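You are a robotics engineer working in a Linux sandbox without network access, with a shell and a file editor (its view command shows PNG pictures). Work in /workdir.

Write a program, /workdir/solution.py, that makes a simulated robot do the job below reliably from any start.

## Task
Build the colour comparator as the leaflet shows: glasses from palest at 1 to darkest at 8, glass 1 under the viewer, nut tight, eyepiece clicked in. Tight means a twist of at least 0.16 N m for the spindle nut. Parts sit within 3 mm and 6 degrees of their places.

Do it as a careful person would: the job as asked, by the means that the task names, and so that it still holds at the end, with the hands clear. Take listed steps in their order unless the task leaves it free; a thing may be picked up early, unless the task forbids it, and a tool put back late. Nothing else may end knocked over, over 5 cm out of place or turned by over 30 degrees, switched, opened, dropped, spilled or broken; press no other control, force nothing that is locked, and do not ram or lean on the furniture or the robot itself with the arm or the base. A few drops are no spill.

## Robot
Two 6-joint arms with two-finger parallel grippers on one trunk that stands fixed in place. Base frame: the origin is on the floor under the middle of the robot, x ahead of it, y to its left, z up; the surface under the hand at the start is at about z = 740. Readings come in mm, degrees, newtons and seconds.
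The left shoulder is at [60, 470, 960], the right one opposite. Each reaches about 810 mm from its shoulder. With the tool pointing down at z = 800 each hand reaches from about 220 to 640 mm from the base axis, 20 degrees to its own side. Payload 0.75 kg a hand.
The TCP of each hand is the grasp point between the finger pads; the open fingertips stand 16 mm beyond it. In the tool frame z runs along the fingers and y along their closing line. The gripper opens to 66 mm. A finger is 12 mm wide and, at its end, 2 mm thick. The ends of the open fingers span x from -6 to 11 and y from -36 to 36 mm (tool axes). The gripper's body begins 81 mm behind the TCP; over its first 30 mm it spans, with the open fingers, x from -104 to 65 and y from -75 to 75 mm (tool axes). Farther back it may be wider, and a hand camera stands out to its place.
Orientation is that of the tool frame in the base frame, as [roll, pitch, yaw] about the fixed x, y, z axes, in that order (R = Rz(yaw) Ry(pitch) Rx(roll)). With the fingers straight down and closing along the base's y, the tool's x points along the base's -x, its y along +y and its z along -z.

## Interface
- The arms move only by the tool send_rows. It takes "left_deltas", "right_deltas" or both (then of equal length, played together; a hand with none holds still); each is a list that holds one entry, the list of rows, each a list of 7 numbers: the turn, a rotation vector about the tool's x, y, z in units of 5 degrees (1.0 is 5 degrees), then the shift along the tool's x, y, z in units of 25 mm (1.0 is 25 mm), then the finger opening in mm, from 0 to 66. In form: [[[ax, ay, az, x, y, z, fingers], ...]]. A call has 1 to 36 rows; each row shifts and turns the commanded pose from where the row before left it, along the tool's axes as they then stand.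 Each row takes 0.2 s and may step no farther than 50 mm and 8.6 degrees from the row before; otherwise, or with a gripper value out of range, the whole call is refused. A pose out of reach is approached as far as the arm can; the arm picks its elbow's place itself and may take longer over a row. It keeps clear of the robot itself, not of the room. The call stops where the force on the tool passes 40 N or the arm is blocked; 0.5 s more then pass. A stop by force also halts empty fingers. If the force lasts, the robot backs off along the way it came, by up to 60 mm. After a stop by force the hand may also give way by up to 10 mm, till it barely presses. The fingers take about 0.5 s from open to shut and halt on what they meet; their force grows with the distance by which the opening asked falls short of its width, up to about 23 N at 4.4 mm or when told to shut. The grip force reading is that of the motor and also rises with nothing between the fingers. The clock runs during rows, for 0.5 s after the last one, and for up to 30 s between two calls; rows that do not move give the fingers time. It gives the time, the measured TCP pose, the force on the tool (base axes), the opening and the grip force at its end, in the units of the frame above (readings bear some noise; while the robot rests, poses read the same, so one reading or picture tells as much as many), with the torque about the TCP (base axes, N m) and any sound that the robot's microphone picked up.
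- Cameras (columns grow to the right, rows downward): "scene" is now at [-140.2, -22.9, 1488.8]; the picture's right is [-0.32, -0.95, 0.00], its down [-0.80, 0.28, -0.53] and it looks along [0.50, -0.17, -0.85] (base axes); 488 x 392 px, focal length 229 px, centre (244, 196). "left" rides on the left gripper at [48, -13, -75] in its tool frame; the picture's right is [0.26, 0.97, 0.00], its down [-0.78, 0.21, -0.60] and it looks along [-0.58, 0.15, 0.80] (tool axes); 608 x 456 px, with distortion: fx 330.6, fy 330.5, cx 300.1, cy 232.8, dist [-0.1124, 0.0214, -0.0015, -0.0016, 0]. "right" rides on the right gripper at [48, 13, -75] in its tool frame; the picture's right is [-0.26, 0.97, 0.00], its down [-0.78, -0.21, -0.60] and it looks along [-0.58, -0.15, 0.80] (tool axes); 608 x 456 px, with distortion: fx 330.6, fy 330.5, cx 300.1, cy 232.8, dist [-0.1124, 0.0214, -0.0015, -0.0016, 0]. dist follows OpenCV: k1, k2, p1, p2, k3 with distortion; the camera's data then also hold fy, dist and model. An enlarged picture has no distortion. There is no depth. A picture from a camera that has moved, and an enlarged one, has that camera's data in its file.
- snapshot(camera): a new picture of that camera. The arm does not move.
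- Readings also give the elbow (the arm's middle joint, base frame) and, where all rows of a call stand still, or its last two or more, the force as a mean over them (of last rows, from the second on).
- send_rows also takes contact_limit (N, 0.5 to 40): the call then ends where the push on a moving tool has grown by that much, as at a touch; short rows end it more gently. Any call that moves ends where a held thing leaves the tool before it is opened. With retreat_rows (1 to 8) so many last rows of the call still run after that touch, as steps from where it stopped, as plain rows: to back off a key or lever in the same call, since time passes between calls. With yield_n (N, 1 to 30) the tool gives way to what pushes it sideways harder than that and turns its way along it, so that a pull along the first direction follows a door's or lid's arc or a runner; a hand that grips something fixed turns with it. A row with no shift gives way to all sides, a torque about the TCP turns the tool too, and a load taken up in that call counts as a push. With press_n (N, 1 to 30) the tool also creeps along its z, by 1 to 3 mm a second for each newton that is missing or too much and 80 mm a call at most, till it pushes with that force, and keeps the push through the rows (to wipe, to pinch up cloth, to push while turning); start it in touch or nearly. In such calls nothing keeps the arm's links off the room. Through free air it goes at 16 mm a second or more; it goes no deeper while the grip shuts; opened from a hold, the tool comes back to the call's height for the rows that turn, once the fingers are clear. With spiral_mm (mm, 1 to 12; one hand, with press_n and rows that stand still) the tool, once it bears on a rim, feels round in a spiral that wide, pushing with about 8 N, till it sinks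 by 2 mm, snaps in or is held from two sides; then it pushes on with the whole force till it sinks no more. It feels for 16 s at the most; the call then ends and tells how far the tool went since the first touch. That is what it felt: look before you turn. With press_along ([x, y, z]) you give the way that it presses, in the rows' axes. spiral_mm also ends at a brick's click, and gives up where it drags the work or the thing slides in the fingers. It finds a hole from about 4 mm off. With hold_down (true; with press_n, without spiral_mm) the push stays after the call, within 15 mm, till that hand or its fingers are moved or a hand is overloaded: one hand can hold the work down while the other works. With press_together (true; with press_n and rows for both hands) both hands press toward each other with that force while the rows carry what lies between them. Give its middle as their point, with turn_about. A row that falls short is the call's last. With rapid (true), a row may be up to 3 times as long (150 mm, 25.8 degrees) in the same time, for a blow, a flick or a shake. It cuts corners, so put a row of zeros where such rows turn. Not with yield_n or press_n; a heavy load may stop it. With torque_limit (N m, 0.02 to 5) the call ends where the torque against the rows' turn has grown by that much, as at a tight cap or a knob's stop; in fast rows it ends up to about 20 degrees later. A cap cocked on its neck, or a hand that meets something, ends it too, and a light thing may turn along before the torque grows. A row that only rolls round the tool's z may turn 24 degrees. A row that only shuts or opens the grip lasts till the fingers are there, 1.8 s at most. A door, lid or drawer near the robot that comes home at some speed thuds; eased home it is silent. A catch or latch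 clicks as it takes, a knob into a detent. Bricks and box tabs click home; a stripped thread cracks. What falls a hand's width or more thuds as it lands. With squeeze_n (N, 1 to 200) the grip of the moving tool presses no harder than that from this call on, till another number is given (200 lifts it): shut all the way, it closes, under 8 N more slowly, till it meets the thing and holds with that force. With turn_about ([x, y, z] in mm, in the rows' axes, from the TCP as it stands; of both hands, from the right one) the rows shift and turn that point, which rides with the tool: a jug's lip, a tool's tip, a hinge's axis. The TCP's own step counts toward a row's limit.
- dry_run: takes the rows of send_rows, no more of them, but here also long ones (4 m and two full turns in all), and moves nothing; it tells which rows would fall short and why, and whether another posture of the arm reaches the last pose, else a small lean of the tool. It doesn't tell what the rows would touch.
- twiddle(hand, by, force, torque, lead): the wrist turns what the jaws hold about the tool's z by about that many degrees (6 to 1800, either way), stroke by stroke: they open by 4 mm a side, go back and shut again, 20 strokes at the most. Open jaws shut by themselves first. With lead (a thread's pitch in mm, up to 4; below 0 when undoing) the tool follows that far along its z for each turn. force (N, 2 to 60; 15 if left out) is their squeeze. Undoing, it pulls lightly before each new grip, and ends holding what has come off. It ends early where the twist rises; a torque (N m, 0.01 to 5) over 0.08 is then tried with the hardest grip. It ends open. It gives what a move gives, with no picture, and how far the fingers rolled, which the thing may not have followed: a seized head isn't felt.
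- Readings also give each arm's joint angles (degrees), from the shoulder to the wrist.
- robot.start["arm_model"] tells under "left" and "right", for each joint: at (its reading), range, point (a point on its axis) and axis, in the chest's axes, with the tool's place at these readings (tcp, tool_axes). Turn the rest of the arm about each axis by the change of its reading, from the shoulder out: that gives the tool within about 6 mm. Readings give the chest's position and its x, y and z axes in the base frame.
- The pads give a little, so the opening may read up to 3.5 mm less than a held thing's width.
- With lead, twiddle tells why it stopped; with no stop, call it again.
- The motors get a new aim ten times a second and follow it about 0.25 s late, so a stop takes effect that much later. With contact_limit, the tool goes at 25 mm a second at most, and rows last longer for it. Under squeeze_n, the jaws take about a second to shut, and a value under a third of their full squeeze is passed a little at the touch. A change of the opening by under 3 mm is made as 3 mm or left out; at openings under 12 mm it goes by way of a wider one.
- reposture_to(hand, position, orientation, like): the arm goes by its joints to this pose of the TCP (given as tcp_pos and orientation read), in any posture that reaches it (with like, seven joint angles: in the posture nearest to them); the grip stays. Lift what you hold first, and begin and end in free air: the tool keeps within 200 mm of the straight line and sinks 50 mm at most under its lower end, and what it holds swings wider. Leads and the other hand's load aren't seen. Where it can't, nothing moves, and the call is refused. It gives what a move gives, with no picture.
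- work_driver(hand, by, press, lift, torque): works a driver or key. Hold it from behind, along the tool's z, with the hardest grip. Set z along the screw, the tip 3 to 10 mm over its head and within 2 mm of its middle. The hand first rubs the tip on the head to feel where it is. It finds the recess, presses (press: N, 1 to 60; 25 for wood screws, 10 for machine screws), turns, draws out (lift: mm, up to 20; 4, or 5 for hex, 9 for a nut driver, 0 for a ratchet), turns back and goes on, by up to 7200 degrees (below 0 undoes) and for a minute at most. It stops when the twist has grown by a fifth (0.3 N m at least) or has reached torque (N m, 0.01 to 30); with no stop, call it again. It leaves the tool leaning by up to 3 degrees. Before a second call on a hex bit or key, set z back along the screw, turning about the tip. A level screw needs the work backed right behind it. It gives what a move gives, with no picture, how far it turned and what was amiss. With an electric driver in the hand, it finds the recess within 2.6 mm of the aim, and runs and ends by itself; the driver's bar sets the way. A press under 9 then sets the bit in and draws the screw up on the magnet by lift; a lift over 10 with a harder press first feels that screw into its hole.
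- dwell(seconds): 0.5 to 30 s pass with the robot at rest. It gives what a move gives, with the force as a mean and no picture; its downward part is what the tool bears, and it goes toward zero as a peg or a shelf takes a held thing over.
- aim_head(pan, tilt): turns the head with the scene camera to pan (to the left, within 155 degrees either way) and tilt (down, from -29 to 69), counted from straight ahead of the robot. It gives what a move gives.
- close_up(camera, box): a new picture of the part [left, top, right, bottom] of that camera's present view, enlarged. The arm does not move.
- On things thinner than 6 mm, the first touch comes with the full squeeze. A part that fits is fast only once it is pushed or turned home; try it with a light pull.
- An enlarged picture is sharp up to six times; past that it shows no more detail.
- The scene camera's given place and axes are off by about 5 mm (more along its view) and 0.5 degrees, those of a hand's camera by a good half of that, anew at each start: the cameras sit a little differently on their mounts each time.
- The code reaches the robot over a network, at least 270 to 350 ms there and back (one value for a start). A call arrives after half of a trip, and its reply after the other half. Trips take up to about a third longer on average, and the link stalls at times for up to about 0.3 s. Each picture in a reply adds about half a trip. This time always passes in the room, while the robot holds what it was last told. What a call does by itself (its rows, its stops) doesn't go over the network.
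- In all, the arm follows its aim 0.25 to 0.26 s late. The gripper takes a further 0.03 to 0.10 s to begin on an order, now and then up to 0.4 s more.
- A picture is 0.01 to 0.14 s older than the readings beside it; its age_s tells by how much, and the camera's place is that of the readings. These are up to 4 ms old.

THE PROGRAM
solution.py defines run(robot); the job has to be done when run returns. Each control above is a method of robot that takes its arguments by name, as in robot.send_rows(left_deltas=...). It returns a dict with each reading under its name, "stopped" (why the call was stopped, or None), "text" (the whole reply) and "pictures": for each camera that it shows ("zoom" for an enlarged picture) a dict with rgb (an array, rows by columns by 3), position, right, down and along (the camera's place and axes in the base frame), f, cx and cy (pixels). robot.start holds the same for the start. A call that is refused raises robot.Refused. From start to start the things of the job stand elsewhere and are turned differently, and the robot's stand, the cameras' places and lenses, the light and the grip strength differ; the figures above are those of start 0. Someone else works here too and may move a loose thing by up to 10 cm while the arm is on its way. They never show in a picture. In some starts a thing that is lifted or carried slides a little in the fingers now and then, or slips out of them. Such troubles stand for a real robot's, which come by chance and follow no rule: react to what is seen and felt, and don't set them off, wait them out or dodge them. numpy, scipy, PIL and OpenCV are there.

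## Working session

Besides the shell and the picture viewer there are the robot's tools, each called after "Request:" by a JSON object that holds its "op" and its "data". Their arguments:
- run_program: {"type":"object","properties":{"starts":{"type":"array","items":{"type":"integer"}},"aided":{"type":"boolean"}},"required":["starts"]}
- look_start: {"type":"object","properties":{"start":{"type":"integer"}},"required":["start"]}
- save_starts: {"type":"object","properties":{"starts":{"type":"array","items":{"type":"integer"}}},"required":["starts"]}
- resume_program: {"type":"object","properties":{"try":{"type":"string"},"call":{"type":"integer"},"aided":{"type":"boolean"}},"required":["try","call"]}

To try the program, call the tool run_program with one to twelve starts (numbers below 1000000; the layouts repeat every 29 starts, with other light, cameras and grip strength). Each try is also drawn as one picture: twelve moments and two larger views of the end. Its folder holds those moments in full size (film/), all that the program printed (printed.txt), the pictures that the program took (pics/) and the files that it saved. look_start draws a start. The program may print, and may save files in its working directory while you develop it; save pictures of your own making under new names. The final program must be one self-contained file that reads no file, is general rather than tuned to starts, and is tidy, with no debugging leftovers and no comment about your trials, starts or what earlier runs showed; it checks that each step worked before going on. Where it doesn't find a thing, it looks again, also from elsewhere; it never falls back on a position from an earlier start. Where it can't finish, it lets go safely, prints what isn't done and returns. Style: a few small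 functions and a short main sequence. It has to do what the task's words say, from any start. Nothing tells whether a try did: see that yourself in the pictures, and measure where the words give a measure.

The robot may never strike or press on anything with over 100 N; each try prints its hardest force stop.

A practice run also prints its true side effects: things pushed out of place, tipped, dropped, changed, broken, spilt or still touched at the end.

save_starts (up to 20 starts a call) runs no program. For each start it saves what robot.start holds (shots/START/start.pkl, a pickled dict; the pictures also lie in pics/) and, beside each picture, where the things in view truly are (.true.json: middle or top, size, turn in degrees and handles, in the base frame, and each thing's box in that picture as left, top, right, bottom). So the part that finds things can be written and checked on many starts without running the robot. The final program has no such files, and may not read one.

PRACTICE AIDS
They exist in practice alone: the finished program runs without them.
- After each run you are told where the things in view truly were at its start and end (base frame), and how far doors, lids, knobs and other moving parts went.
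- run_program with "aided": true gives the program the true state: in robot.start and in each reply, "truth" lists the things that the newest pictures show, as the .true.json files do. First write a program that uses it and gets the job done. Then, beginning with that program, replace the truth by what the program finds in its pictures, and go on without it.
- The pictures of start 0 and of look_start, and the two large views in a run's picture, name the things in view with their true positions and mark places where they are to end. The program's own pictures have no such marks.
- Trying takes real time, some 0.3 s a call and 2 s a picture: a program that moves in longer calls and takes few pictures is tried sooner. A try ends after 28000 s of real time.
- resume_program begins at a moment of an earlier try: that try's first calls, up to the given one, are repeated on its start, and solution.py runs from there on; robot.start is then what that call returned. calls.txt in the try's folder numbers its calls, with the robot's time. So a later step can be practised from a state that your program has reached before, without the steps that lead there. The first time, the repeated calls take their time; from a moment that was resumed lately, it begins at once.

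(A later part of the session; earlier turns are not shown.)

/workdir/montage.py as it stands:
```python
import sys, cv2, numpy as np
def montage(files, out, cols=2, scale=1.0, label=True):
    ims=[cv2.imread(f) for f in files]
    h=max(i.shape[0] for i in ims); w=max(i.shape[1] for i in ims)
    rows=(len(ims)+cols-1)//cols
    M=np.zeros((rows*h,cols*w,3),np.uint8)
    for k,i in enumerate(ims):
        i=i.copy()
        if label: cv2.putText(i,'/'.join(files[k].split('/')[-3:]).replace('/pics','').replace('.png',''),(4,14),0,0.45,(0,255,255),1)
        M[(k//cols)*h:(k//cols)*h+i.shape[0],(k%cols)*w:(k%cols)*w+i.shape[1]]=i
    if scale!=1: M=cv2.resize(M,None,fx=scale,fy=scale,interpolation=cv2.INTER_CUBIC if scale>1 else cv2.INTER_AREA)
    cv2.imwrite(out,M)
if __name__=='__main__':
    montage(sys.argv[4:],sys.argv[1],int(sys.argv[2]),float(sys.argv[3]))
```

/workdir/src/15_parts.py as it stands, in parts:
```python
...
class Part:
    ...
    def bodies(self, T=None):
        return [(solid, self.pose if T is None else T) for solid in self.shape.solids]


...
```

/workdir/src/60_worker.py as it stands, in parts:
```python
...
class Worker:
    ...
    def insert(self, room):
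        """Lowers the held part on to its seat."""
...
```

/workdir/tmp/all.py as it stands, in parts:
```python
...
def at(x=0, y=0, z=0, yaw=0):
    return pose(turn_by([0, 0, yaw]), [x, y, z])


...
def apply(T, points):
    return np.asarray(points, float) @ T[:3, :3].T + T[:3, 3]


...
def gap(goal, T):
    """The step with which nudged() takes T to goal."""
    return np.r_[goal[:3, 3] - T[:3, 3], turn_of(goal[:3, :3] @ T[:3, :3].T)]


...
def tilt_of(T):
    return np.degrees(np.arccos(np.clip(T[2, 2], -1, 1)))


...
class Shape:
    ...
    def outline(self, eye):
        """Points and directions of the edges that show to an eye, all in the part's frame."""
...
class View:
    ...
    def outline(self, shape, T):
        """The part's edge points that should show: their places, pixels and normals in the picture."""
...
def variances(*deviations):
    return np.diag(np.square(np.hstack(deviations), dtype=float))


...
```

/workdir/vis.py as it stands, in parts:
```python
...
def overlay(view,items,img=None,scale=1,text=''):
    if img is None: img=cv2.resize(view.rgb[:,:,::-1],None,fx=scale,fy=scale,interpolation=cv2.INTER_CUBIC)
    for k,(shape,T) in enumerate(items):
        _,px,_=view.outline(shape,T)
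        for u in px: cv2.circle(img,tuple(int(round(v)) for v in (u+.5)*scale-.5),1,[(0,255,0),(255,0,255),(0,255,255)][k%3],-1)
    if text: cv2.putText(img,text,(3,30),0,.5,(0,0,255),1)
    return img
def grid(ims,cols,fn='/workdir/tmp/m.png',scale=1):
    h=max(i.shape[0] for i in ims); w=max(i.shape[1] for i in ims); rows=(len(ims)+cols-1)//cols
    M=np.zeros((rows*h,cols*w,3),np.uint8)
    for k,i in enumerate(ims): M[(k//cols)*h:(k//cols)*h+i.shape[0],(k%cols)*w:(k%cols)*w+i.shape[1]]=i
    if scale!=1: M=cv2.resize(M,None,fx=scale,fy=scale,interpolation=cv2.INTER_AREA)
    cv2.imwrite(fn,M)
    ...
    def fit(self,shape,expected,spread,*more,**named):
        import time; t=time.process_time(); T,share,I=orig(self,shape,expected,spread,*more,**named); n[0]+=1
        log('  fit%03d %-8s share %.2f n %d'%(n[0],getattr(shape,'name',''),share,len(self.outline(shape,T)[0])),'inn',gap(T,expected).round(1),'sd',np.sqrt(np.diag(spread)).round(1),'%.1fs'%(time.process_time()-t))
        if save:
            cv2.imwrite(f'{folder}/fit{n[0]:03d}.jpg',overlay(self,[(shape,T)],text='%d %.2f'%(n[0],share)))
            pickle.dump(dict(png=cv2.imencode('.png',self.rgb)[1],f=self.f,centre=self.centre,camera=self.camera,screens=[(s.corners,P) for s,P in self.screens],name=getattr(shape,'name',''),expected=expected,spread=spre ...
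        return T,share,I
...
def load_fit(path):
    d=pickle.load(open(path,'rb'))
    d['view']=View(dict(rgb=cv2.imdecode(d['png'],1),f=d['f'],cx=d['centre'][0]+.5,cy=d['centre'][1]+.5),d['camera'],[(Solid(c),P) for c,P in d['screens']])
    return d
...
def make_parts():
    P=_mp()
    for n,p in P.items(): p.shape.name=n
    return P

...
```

View /workdir/tmp/m.png

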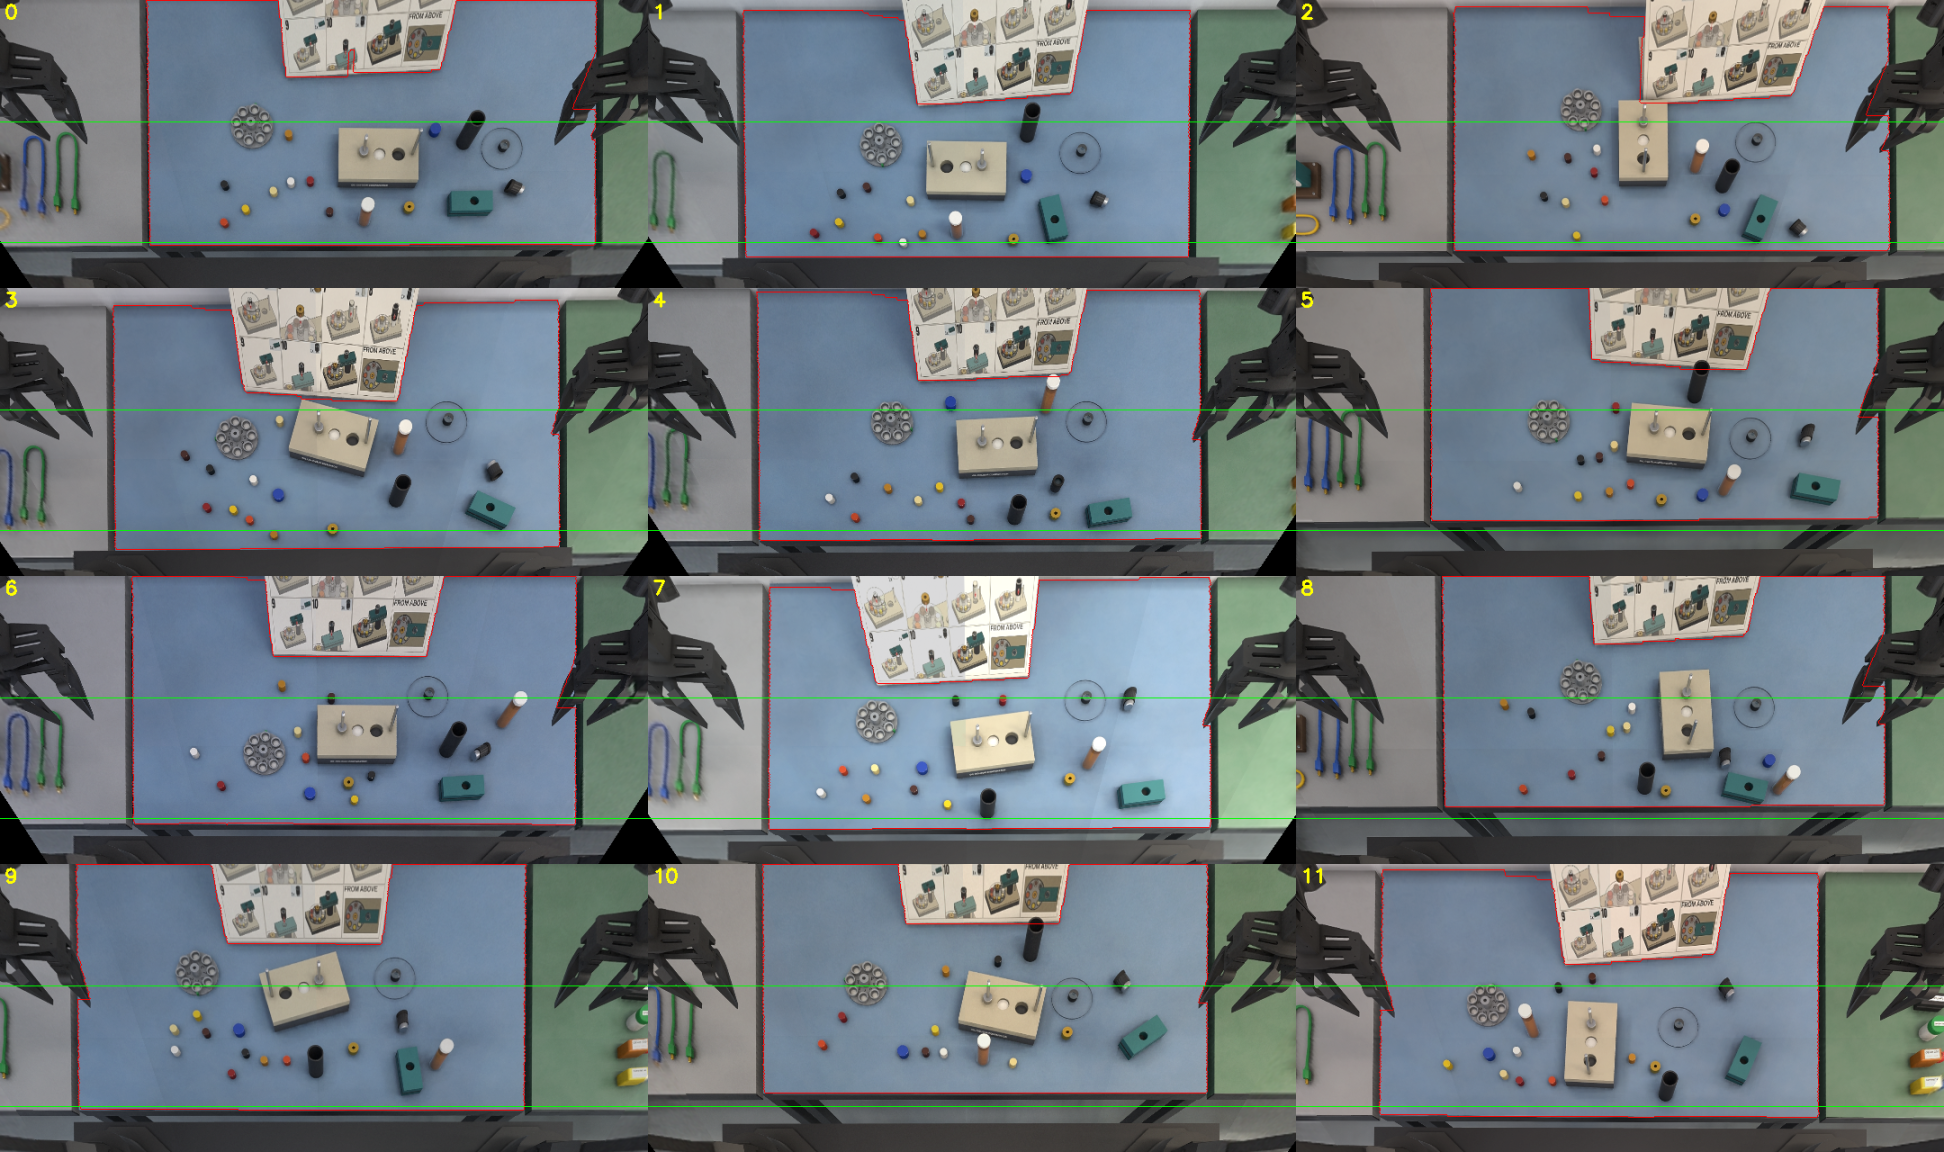

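```bash
cd /workdir && awk '/STEP mount_cover/,/CHECKPOINT mount_cover/' runs/035_start15/out.txt | cut -c1-170 | head -150; cat calls2.py
```

```text
STEP mount_cover clock 728.9 call 488 real 1256 cpu 83
  glance []
  route cover right (24, 0) cost 0.6 + 1.7 None
  fit083 cover    share 0.95 n 153 inn [-2.3 -2.3 -1.4  0.2  0.1 -0.1] sd [4.3 4.3 1.9 0.4 0.5 3. ] 0.1s
     lower 27.4 [-0.35  0.26  0.26 -0.15 -0.25 -0.07] [2.  1.7 3.9]
     lower 17.4 [-0.06  0.13  0.8  -0.02 -0.3  -0.28] [-3.3 -1.9  3.5]
     lower 8 [-0.97 -0.28 -0.11 -0.27 -0.01 -0.34] [-10.6  -6.2   4.4]
     lower 3 [-1.04  0.29  0.07 -0.09 -0.12 -0.08] [-7.7 -3.3  4.4]
     lower 0.3 [ 1.63 -1.21 -0.43 -0.43 -0.79 -0.4 ] [-3.  -2.6  4.5]
  fit084 base     share 0.99 n 128 inn [ 2.4  2.4 -0.3  0.2 -0.3  0.4] sd [4.4 4.4 1.8 0.4 0.4 3. ] 0.5s
  fit085 cover    share 0.89 n 135 inn [ 0.8 -0.2 -0.2 -0.  -0.1  0.2] sd [0.6 1.1 1.  1.4 1.  1.4] 0.6s
     lower 12 [-1.24  0.77  0.43  0.52  0.49  0.43] [-0.8 -1.6  3.1]
     lower 8 [ 0.54 -0.47 -0.41  0.19  0.06  0.21] [3.2 4.5 3.9]
     lower 5 [ 0.26 -0.76 -1.6   0.16  0.17 -0.  ] [-4.7 -7.8  1.6]
     lower 2.5 [-0.31  0.08 -3.19  0.52  0.39 -0.05] [5.6 8.7 5.6]
     lower 3 [-0.54  0.09  1.79  0.49  0.22  0.48] [ -9.3 -11.8   3. ]
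     lower 0.5 [-0.17  0.93  3.91  0.68  0.1   0.19] [5.2 7.6 9. ]
     lower -1.5 [-0.    1.26  5.5   0.83  0.12 -0.05] [-13.2 -18.1   5.4]
     lower -1.5 [-0.24  1.4   4.85  0.26 -0.09 -0.03] [-15.  -20.5   5.1]
   [516] send_rows STOPPED: stopped in row 2 (right hand): the force on the tool passed its limit at 40 N (the readings are from after the stop); the commanded pose is no
TROUBLE stopped in row 2 (right hand): the force on the tool passed its limit at 40 N (the readings are from after the stop); the commanded pose is now the measured one
  fit086 cover    share 0.22 n 138 inn [-0.4 -0.1  0.7 -0.7  0.8  0. ] sd [1.  0.8 1.  1.1 1.3 1.4] 0.4s
  fit087 cover    share 0.82 n 145 inn [-2.1 -2.6  0.4 -7.8  8.5  0.9] sd [3.3 2.7 4.  5.2 6.3 2.8] 0.5s
     lower 12 [-5.31 -3.52  8.78 -2.08  2.4  -0.36] [12.2  8.4 -6.7]
     lower 5 [ 0.15  0.02  3.95 -0.52 -0.27 -0.18] [2.3 1.1 3.1]
     lower 1.5 [-0.    0.14  0.57 -0.23 -0.35 -0.51] [-6.1 -4.3  4.9]
     lower 0 [ 2.04 -0.01  1.8  -0.17 -1.04 -0.63] [-0.1 -0.2  3.4]
       base 0.38 0.24 0.59 [446.84  14.06 739.98] 0 115
       base 0.33 0.21 0.59 [446.17  15.63 739.99] 0 -65
       base 0.27 0.14 0.59 [417.6   48.85 740.  ] 0 126
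       base 0.28 0.18 0.59 [416.76  48.47 740.  ] 0 -56
       base 0.31 0.24 0.16 [407.29  57.35 740.03] 0 -57
       base 0.27 0.11 0.16 [406.98  57.92 740.  ] 0 126
   find base 0.37
       viewer 0.77 0.86 0.75 [ 346.61 -326.82  739.96] 0 -126
       viewer 0.67 0.56 0.75 [ 346.65 -326.83  739.96] 0 54
       viewer 0.76 0.86 0.75 [ 346.62 -326.82  739.96] 0 -126
       viewer 0.67 0.56 0.75 [ 346.66 -326.82  739.96] 0 54
       viewer 0.54 0.55 0.68 [ 353.98 -316.65  739.99] 0 54
       viewer 0.53 0.35 0.68 [ 351.16 -320.58  739.99] 0 -126
   find viewer 0.8
       cell 0.74 0.75 0.48 [ 324.84 -223.06  740.01] 0 0
       cell 0.74 0.75 0.48 [ 324.86 -223.07  740.01] 0 0
       cell 0.42 0.45 0.49 [ 301.34 -207.08  756.29] 88 -29
       cell 0.38 0.16 0.49 [ 367.17 -243.37  756.28] 88 151
       cell 0.43 0.45 0.49 [ 301.29 -207.22  756.29] 88 -29
       cell 0.33 0.12 0.49 [ 362.9  -240.57  756.29] 88 152
   find cell 0.7
       shield 0.67 0.90 0.72 [ 437.1  -115.87  739.99] 0 0
       shield 0.52 0.90 0.72 [ 435.03 -115.57  739.98] 0 0
       shield 0.68 0.90 0.17 [ 437.11 -115.87  739.99] 0 0
   find shield 0.77
       cover 0.79 0.76 0.51 [ 546.89 -103.04  738.91] 0 0
       cover 0.78 0.77 0.51 [ 546.75 -103.64  738.9 ] 0 0
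       cover 0.16 0.07 0.36 [ 371.01 -283.29  738.9 ] 0 0
   find cover 0.73
       eyepiece 0.40 0.32 0.67 [ 483.08 -256.29  739.4 ] 0 0
       eyepiece 0.48 0.28 0.67 [ 477.7  -253.09  739.4 ] 0 0
       eyepiece 0.47 0.29 0.15 [ 477.78 -253.09  739.4 ] 0 0
       eyepiece 0.78 0.50 0.67 [ 477.89 -282.71  753.84] 88 51
       eyepiece 0.61 0.26 0.67 [ 505.4  -250.46  753.85] 88 -132
       eyepiece 0.78 0.50 0.67 [ 477.86 -282.71  753.84] 88 51
       eyepiece 0.49 0.26 0.67 [ 509.26 -254.57  753.85] 88 -139
   find eyepiece 0.64
       nut 0.70 0.88 0.54 [ 345.23 -164.06  739.99] 0 0
       nut 0.71 0.88 0.54 [ 345.27 -164.07  739.99] 0 0
   find nut 0.74
  route cover right (-36, 0) cost 1.3 + 1.7 None
  fit088 cover    share 0.95 n 169 inn [-2.7 -1.1  0.6  0.2 -0.2  0. ] sd [4.3 4.3 2.1 0.4 0.5 3. ] 0.1s
     lower 27.4 [-2.23  0.31 -1.38 -0.1   0.1   0.26] [3.9 1.7 3.5]
     lower 17.4 [-0.71 -0.12  1.11 -0.59  0.28  0.08] [-13.3  -7.4   5.8]
     lower 8 [ 0.17 -0.3   0.63 -0.55 -0.02  0.01] [-3.4 -1.2  3.7]
     lower 3 [-0.92 -0.72 -1.08 -0.71  0.24  0.12] [-8.7 -3.7  4.7]
     lower 0.3 [ 0.61  0.27 -0.86 -0.29 -0.26 -0.19] [0.6 0.8 2.6]
  fit089 base     share 0.94 n 70 inn [-2.6 -0.5  0.7  0.1  0.  -0.1] sd [4.6 4.6 2.4 0.5 0.4 3. ] 0.5s
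  fit090 cover    share 0.77 n 121 inn [-0.4  0.4 -0.9  1.  -0.3 -0.8] sd [1.1 0.6 1.1 1.1 1.4 1.3] 0.6s
  fit091 cover    share 0.82 n 105 inn [-1.9 -0.4 -0.4  2.  -2.8 -0.8] sd [3.9 1.8 4.  3.7 7.3 2.5] 0.7s
     lower 12 [-1.6   0.08  0.11  0.39 -0.56  0.13] [ -8.8 -17.6   0.9]
     lower 8 [ 0.27  1.03  2.41  0.36 -0.92 -0.08] [ -9.2 -19.9   0. ]
     lower 5 [ 0.4   0.42  0.66 -0.14 -0.79 -0.07] [ -6.2 -10.    2.1]
     lower 2.5 [ 0.21  0.02  0.19 -0.11 -0.6  -0.51] [ -6.6 -13.9   1.6]
     lower 0.5 [ 0.02  0.48 -0.54 -0.35 -0.46 -0.33] [ -9.4 -19.9   1.1]
     lower 3 [ 1.   -0.09  0.09 -0.5  -0.52 -0.34] [ -8.1 -17.4   1.1]
     lower 0.5 [ 0.91  0.29  1.49 -0.53 -0.43 -0.45] [ -8.9 -16.6   2.6]
     lower -1.5 [ 0.91  0.25  3.42 -0.46 -0.17 -0.44] [ -6.6 -11.5   4.5]
     lower -1.5 [ 0.96 -0.    2.94 -0.77 -0.08 -0.44] [-10.3 -20.2   2.9]
     lower 3 [ 3.62  0.28  8.65  0.56 -0.05 -0.21] [ 0.3 -1.7 16.1]
     lower 0.5 [ 3.89  0.32 10.78  0.57  0.33  0.19] [-4.1 -9.2 20.2]
     lower -1.5 [ 3.56  0.34 12.39  0.71  0.85  0.4 ] [ -6.4 -14.8  23.7]
     lower -1.5 [ 3.7   0.3  11.62  0.95  2.23  0.94] [-12.2 -30.1  23.3]
   [574] send_rows STOPPED: stopped in row 4 (right hand): the force on the tool passed its limit at 40 N (the readings are from after the stop); the commanded pose is no
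TROUBLE stopped in row 4 (right hand): the force on the tool passed its limit at 40 N (the readings are from after the stop); the commanded pose is now the measured one
  fit092 cover    share 0.30 n 115 inn [-0.  -0.8 -0.2 -0.5 -0.4  0.3] sd [0.5 1.2 1.1 1.5 1.  1.3] 0.5s
  fit093 cover    share 0.99 n 122 inn [ -0.3  -2.6   3.7 -14.2  -0.9   0.9] sd [0.7 4.3 4.  8.  1.9 2.5] 0.6s
     lower 12 [ 3.54 -4.37  3.18 -2.43 -0.36 -0.47] [2.9 1.2 3.4]
     lower 5 [ 1.96 -0.14  2.38 -0.29 -0.24 -0.35] [2.7 0.4 2.6]
     lower 1.5 [-0.13  0.54  1.02 -0.03 -0.25 -0.21] [3.2 0.4 3.7]
     lower 0 [-1.08  0.41 -0.52 -0.1  -0.05 -0.17] [-9.9 -3.8  6. ]
       base 0.41 0.22 0.59 [446.63  14.46 740.01] 0 115
       base 0.31 0.21 0.59 [445.96  16.15 739.99] 0 -65
       base 0.27 0.16 0.59 [416.39  48.34 740.  ] 0 125
       base 0.30 0.19 0.59 [416.47  48.62 740.01] 0 -56
       base 0.32 0.24 0.16 [407.22  57.17 740.02] 0 -57
       base 0.26 0.12 0.16 [406.45  58.43 739.98] 0 127
   find base 0.37
       viewer 0.77 0.86 0.75 [ 346.6  -326.84  739.96] 0 -126
       viewer 0.68 0.56 0.75 [ 346.63 -326.85  739.96] 0 54
       viewer 0.77 0.86 0.75 [ 346.6  -326.84  739.96] 0 -126
       viewer 0.67 0.56 0.75 [ 346.63 -326.86  739.96] 0 54
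       viewer 0.54 0.56 0.68 [ 353.98 -316.54  739.99] 0 54
       viewer 0.50 0.31 0.68 [ 352.03 -319.34  739.99] 0 -126
   find viewer 0.8
       cell 0.72 0.75 0.48 [ 324.83 -223.06  740.01] 0 0
       cell 0.74 0.75 0.48 [ 324.83 -223.08  740.01] 0 0
       cell 0.42 0.44 0.49 [ 301.51 -206.7   756.29] 88 -30
       cell 0.35 0.18 0.49 [ 366.41 -243.52  756.29] 88 151
       cell 0.36 0.40 0.49 [ 296.05 -218.9   756.29] 88 -17
       cell 0.26 0.13 0.49 [ 367.66 -241.24  756.29] 88 164
   find cell 0.69
       shield 0.65 0.91 0.72 [ 437.09 -115.82  739.99] 0 0
       shield 0.46 0.91 0.72 [ 435.07 -115.73  739.98] 0 0
       shield 0.67 0.91 0.17 [ 437.12 -115.82  739.99] 0 0
   find shield 0.77
       cover 0.77 0.78 0.55 [ 543.04 -101.87  738.9 ] 0 0
       cover 0.81 0.77 0.55 [ 543.1  -101.11  738.91] 0 0
       cover 0.23 0.08 0.37 [ 370.43 -282.16  738.9 ] 0 0
   find cover 0.74
       eyepiece 0.46 0.34 0.65 [ 474.27 -249.22  739.4 ] 0 0
       eyepiece 0.57 0.32 0.65 [ 469.39 -247.15  739.4 ] 0 0
       eyepiece 0.73 0.47 0.65 [ 469.23 -276.05  753.84] 88 53
       eyepiece 0.55 0.29 0.65 [ 491.23 -239.39  753.84] 88 -122
       eyepiece 0.44 0.35 0.65 [ 506.89 -262.59  753.85] 88 155
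       eyepiece 0.40 0.14 0.65 [ 470.34 -244.26  753.85] 88 -34
       eyepiece 0.60 0.24 0.19 [ 495.74 -243.67  753.85] 88 -131
       eyepiece 0.76 0.47 0.19 [ 469.21 -276.04  753.84] 88 53
   find eyepiece 0.61
       nut 0.69 0.88 0.54 [ 345.27 -164.07  739.99] 0 0
       nut 0.68 0.88 0.54 [ 345.26 -164.07  739.99] 0 0
   find nut 0.73
  fit094          share 0.97 n 66 inn [ 1.2  1.3  3.  -0.1  0.1 -0. ] sd [3.5 3.5 3.5 0.4 0.4 0.4] 0.0s
  fit095 base     share 0.82 n 378 inn [10.2 -0.1 -1.9  0.8 -2.2 -1.7] sd [12.3 13.3  6.5  2.1  2.1  4.2] 1.3s
  fit096 base     share 0.73 n 358 inn [ 3.  -0.7  2.2 -0.2 -0.1 -0.1] sd [2.7 3.1 3.3 0.7 0.7 0.5] 0.5s
  fit097 base     share 0.73 n 348 inn [ 0.4 -0.1  0.2  0.1 -0.2  0.3] sd [0.8 0.7 0.8 0.3 0.3 0.3] 0.3s
  fit098 base     share 0.73 n 415 inn [-0.1 -1.5 -1.  -0.2 -0.2 -0.3] sd [1.8 1.3 1.6 0.3 0.4 0.3] 0.4s
  fit099 base     share 0.84 n 299 inn [ 0.2  0.1 -0.4 -0.1  0.1 -0.2] sd [1.  1.4 1.3 0.3 0.3 0.3] 0.3s
  fit100          share 1.00 n 66 inn [-3.3  1.  -0.8  0.1  0.1 -0.1] sd [3.5 3.5 3.5 0.4 0.4 0.4] 0.0s
  fit101 base     share 0.89 n 332 inn [-7.3 13.   1.9  3.5  3.2 -2.5] sd [10.3  9.   8.2  1.9  2.5  3.5] 1.0s
  fit102 base     share 0.82 n 351 inn [ 1.8  0.3  1.5  0.5 -0.1 -0.2] sd [2.7 2.9 3.1 0.6 0.5 0.4] 0.4s
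  fit103 base     share 0.72 n 413 inn [-0.2 -0.1  0.1  0.2  0.1  0.1] sd [0.7 0.8 0.8 0.3 0.3 0.2] 0.3s
  fit104 base     share 0.76 n 360 inn [-0.  -0.5 -0.9  0.2 -0.1 -0.1] sd [1.3 1.7 1.7 0.4 0.3 0.3] 0.4s
"""calls2.py run first last: the hand's readings call by call"""
import sys; sys.path.insert(0,'/workdir')
from vis import *
C=pickle.load(open(f'runs/{sys.argv[1]}/calls.pkl','rb'))
for d in C:
    if int(sys.argv[2])<=d['n']<=int(sys.argv[3]):
        r=d['reply']; a=d['args']
        if d['name']!='send_rows': print(d['n'],d['name'],a.get('camera')); continue
        side='right' if 'right_deltas' in a else 'left'; T=readpose(r,side); rows=a[side+'_deltas'][0]
        print(d['n'],side[0],'%2d'%len(rows),'open %.0f'%rows[-1][6],T[:3,3].round(1),np.array(r[side+'_joint angles'])[[0,1,3,4,5,6]].round(1),'w',r[side+'_width'],'F',r[side+'_contact_force'],'Mz',r[side+'_moment'][2],(r['stopped'] or '')[:60],r.get('heard') or '',{k:v for k,v in a.items() if 'deltas' not in k} or '')
```

```bash
cd /workdir && r=runs/035_start15; python montage.py tmp/m.png 3 1 $r/fit084.jpg $r/fit085.jpg $r/fit087.jpg $r/fit089.jpg $r/fit091.jpg $r/fit093.jpg; awk '/STEP mount_cover/,/CHECKPOINT mount_cover/' runs/035_start15/out.txt | grep -v '^       \|find' | cut -c1-170 | tail -n +62 | head -90
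```

```text
  fit097 base     share 0.73 n 348 inn [ 0.4 -0.1  0.2  0.1 -0.2  0.3] sd [0.8 0.7 0.8 0.3 0.3 0.3] 0.3s
  fit098 base     share 0.73 n 415 inn [-0.1 -1.5 -1.  -0.2 -0.2 -0.3] sd [1.8 1.3 1.6 0.3 0.4 0.3] 0.4s
  fit099 base     share 0.84 n 299 inn [ 0.2  0.1 -0.4 -0.1  0.1 -0.2] sd [1.  1.4 1.3 0.3 0.3 0.3] 0.3s
  fit100          share 1.00 n 66 inn [-3.3  1.  -0.8  0.1  0.1 -0.1] sd [3.5 3.5 3.5 0.4 0.4 0.4] 0.0s
  fit101 base     share 0.89 n 332 inn [-7.3 13.   1.9  3.5  3.2 -2.5] sd [10.3  9.   8.2  1.9  2.5  3.5] 1.0s
  fit102 base     share 0.82 n 351 inn [ 1.8  0.3  1.5  0.5 -0.1 -0.2] sd [2.7 2.9 3.1 0.6 0.5 0.4] 0.4s
  fit103 base     share 0.72 n 413 inn [-0.2 -0.1  0.1  0.2  0.1  0.1] sd [0.7 0.8 0.8 0.3 0.3 0.2] 0.3s
  fit104 base     share 0.76 n 360 inn [-0.  -0.5 -0.9  0.2 -0.1 -0.1] sd [1.3 1.7 1.7 0.4 0.3 0.3] 0.4s
  fit105 base     share 0.77 n 290 inn [ 1.   0.8  0.6  0.  -0.2  0. ] sd [1.6 0.9 1.4 0.3 0.3 0.3] 0.3s
  glance []
  route cover right (-24, 0) cost 0.8 + 2.5 None
  fit106 cover    share 0.99 n 180 inn [-2.2 -1.6 -0.6  0.2  0.  -0. ] sd [4.4 4.4 2.4 0.5 0.5 3. ] 0.1s
     lower 27.4 [ 0.99  0.11 -0.2  -0.57  0.1   0.08] [1.3 0.3 4.1]
     lower 17.4 [ 0.61 -0.29  0.88 -0.64  0.03  0.11] [3.2 1.3 3.3]
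     lower 8 [-0.16 -0.24 -0.26 -0.48  0.05  0.01] [2.3 0.6 3.7]
     lower 3 [ 0.44  1.63  1.58  0.03 -0.23  0.03] [2.4 0.4 4.7]
     lower 0.3 [-0.44 -0.14 -0.61 -0.44  0.13 -0.29] [-8.3 -4.2  3.5]
  fit107 base     share 0.85 n 122 inn [-0.6  0.7  1.  -0.1 -0.2  0. ] sd [4.5 4.5 2.  0.4 0.4 3. ] 0.4s
  fit108 cover    share 0.91 n 129 inn [-0.2  0.8 -0.4  0.5 -0.1 -0.3] sd [0.9 0.9 1.  1.2 1.2 1.4] 0.6s
     lower 12 [-0.19 -0.06  3.15  0.24 -0.33  0.21] [13.4 22.2 -0.3]
     lower 8 [-1.11 -1.94 -3.74 -0.08  0.04  0.11] [1.9 4.7 3.5]
     lower 2.5 [-0.14  0.05  1.26  0.51 -0.21  0.29] [-3.6 -5.8  3.1]
     lower 0.5 [-0.36 -0.26 -1.01  0.31 -0.12  0.27] [ -8.9 -16.3   1.4]
     lower 3 [ 0.25  0.32  0.59  0.33 -0.   -0.02] [-13.3 -22.8   0.9]
     lower 0.5 [ 0.46  0.42  3.02  0.26 -0.07 -0.07] [-10.9 -17.    4.2]
     lower -1.5 [ 0.64  0.54  4.92  0.33 -0.14 -0.06] [-10.3 -15.    6.2]
     lower -1.5 [ 1.97  0.84  4.47  0.18 -0.4   0.  ] [-2.1 -5.1  8.5]
     lower -1.5 [ 1.3  -0.64  2.62 -0.16  0.13  0.11] [-5.8 -9.4 10.5]
     lower 3 [ 1.81 -0.02  8.51  0.28  0.06 -0.34] [-10.5 -19.4  17.8]
   [658] send_rows STOPPED: stopped in row 1 (right hand): the force on the tool passed its limit at 40 N (the readings are from after the stop); the commanded pose is no
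TROUBLE stopped in row 1 (right hand): the force on the tool passed its limit at 40 N (the readings are from after the stop); the commanded pose is now the measured one
  fit109 cover    share 0.54 n 118 inn [ 0.4 -5.2  0.5 -6.5 -0.7  0.9] sd [0.4 1.2 1.  1.5 0.8 1.4] 0.5s
  fit110 cover    share 0.99 n 118 inn [ -0.1  -1.9   1.2 -14.8  -0.3   0.6] sd [0.6 4.2 4.  8.  1.5 2.8] 0.5s
     lower 12 [ 3.49 -7.32  3.84 -2.96 -0.22 -0.98] [16.3  8.1 -7.6]
     lower 5 [-0.52 -1.32 -0.13 -0.6   0.08 -0.3 ] [-13.4  -5.5   3.6]
     lower 1.5 [ 0.39  0.41  1.55  0.01 -0.39 -0.13] [-4.7 -3.1  4.3]
     lower 0 [-0.38  0.24  0.8   0.03 -0.32 -0.15] [-7.7 -3.9  5.6]
  route cover right (-48, 0) cost 2.1 + 2.2 None
  fit111 cover    share 0.95 n 152 inn [-1.9 -2.  -0.3  0.3 -0.1  0. ] sd [4.3 4.4 1.8 0.5 0.5 3. ] 0.2s
     lower 27.4 [-0.9   1.25  0.25 -0.54  0.52  0.59] [-9.5 -2.1  4.3]
     lower 17.4 [-0.52 -0.31 -0.13 -0.99  0.23  0.37] [-3.2 -2.5  4.3]
     lower 8 [-0.04 -0.27  0.24 -0.82  0.09  0.08] [-5.6 -2.4  4.4]
     lower 3 [-1.28 -0.83 -1.53 -0.86  0.36  0.01] [-10.8  -5.9   5.9]
     lower 0.3 [ 0.2   0.7   0.38 -0.36 -0.12 -0.09] [-8.3 -4.   5.7]
  fit112 base     share 0.99 n 85 inn [ 0.2 -0.8  0.2  0.3  0.2 -0.2] sd [4.4 4.3 1.5 0.4 0.5 3. ] 0.5s
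  fit113 cover    share 0.93 n 123 inn [ 0.3  0.5 -0.1  0.3 -0.3  0.2] sd [0.5 1.1 1.1 1.5 1.2 1.1] 0.6s
     lower 12 [ 0.87 -0.52 -1.07  0.2  -0.02 -0.14] [-5.5 -6.6  3.2]
     lower 8 [ 1.15  1.44  3.4   0.92 -0.38  0.15] [-1.6 -3.4  4.1]
     lower 5 [ 0.39 -0.92 -1.62 -0.19  0.2   0.1 ] [-12.3 -12.9   1.9]
     lower 2.5 [-0.    0.56  0.36  0.33  0.33  0.19] [-6.2 -8.1  4. ]
     lower 0.5 [-0.19  0.59 -0.54  0.12  0.23  0.54] [-6.  -8.3  4.2]
     lower 3 [ 0.37 -0.56 -0.77 -0.37  0.41  0.15] [-11.  -12.6   3.2]
     lower 0.5 [ 0.62  1.27  2.9   0.23 -0.02  0.46] [-0.1 -1.7  4.1]
     lower -1.5 [ 0.73  0.98  4.38 -0.08  0.34  0.28] [-12.6 -13.4   5.5]
     lower -1.5 [ 0.64  0.65  3.58 -0.18  0.35  0.38] [-5.9 -8.2  9.4]
     lower -1.5 [-0.11 -0.27  1.29 -0.03  0.16  0.18] [-0.8 -4.   4.1]
  fit114 base     share 0.85 n 98 inn [ 0.3  0.5  0.7  0.  -0.   0.1] sd [4.3 4.2 1.3 0.4 0.4 3. ] 0.4s
  fit115 cover    share 0.97 n 153 inn [-0.5  0.2 -1.1  0.3 -0.4 -0. ] sd [1.5 1.5 3.  2.5 2.5 3. ] 0.8s
  seat cover [-0.37 -0.42 -1.09] tilt 0.5 yaw 70.0
   truth cover [413.0, 101.0, 812.0] yaw 50.0 tilt 0 [804.0, 820.0]
CHECKPOINT mount_cover call 717
```

View /workdir/tmp/m.png

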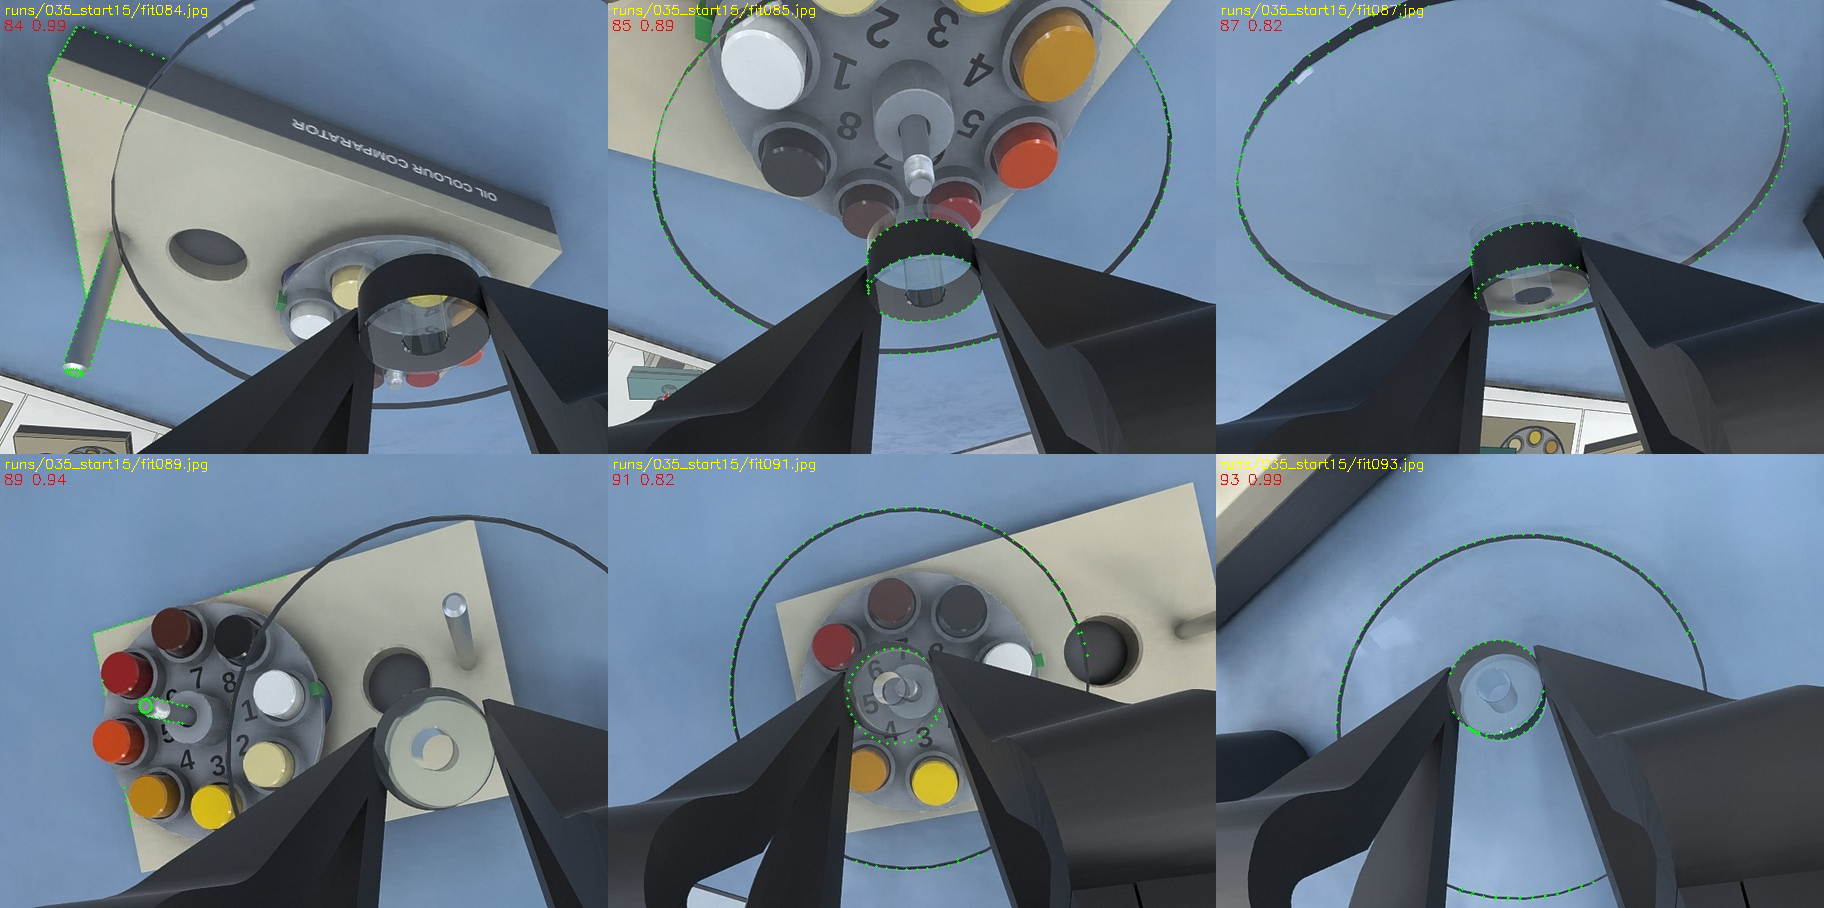

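```bash
cd /workdir && cat > tmp/a.py <<'EOF'
import sys; sys.path.insert(0,'/workdir')
from vis import *
P=make_parts(); base=P['base'].shape; r='runs/035_start15/'
ims=[]
for a,b in ((84,85),(89,91),(107,108),(112,113)):
    A=load_fit(r+'fit%03d.pkl'%a); B=load_fit(r+'fit%03d.pkl'%b)
    v=B['view']; W=A['T']@at(-40,0,44)
    v.screens=v.screens[-6:]+P['wheel'].bodies(W)+P['cover'].bodies(B['T'])[1:]
    T,sh,I=v.fit(base,A['T'],variances(3,3,1.5,.4,.4,1))
    tip=lambda T: apply(T,[-40,0,88])
    print(a,b,'share %.2f n %d'%(sh,len(v.outline(base,T)[0])),'tip change',tip(T)-tip(A['T']),gap(T,A['T']),'cover',B['T'][:3,3]-tip(T),'tilt %.1f'%tilt_of(B['T']))
    im=overlay(v,[(base,T),(P['cover'].shape,B['T'])],scale=1.5); ims.append(im)
grid(ims,2)
EOF
python - < tmp/a.py
```

```text
84 85 share 0.89 n 75 tip change [-1.38 -1.48  1.14] [-1.44 -1.19  1.01  0.22 -0.02 -0.14] cover [ 1.72 -0.88 17.9 ] tilt 0.3
89 91 share 0.90 n 135 tip change [ 1.39 -0.29 -0.76] [ 1.65 -0.55 -0.6  -0.16 -0.18 -0.03] cover [-4.32 -0.88 17.5 ] tilt 3.0
107 108 share 0.99 n 94 tip change [ 0.51 -0.25 -0.99] [ 0.43 -0.22 -1.01  0.05 -0.03 -0.19] cover [-1.39  3.32 20.67] tilt 0.6
112 113 share 0.99 n 69 tip change [0.13 0.25 0.33] [ 0.19  0.18  0.37 -0.07  0.03  0.17] cover [-0.19  0.73 23.48] tilt 0.6
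```

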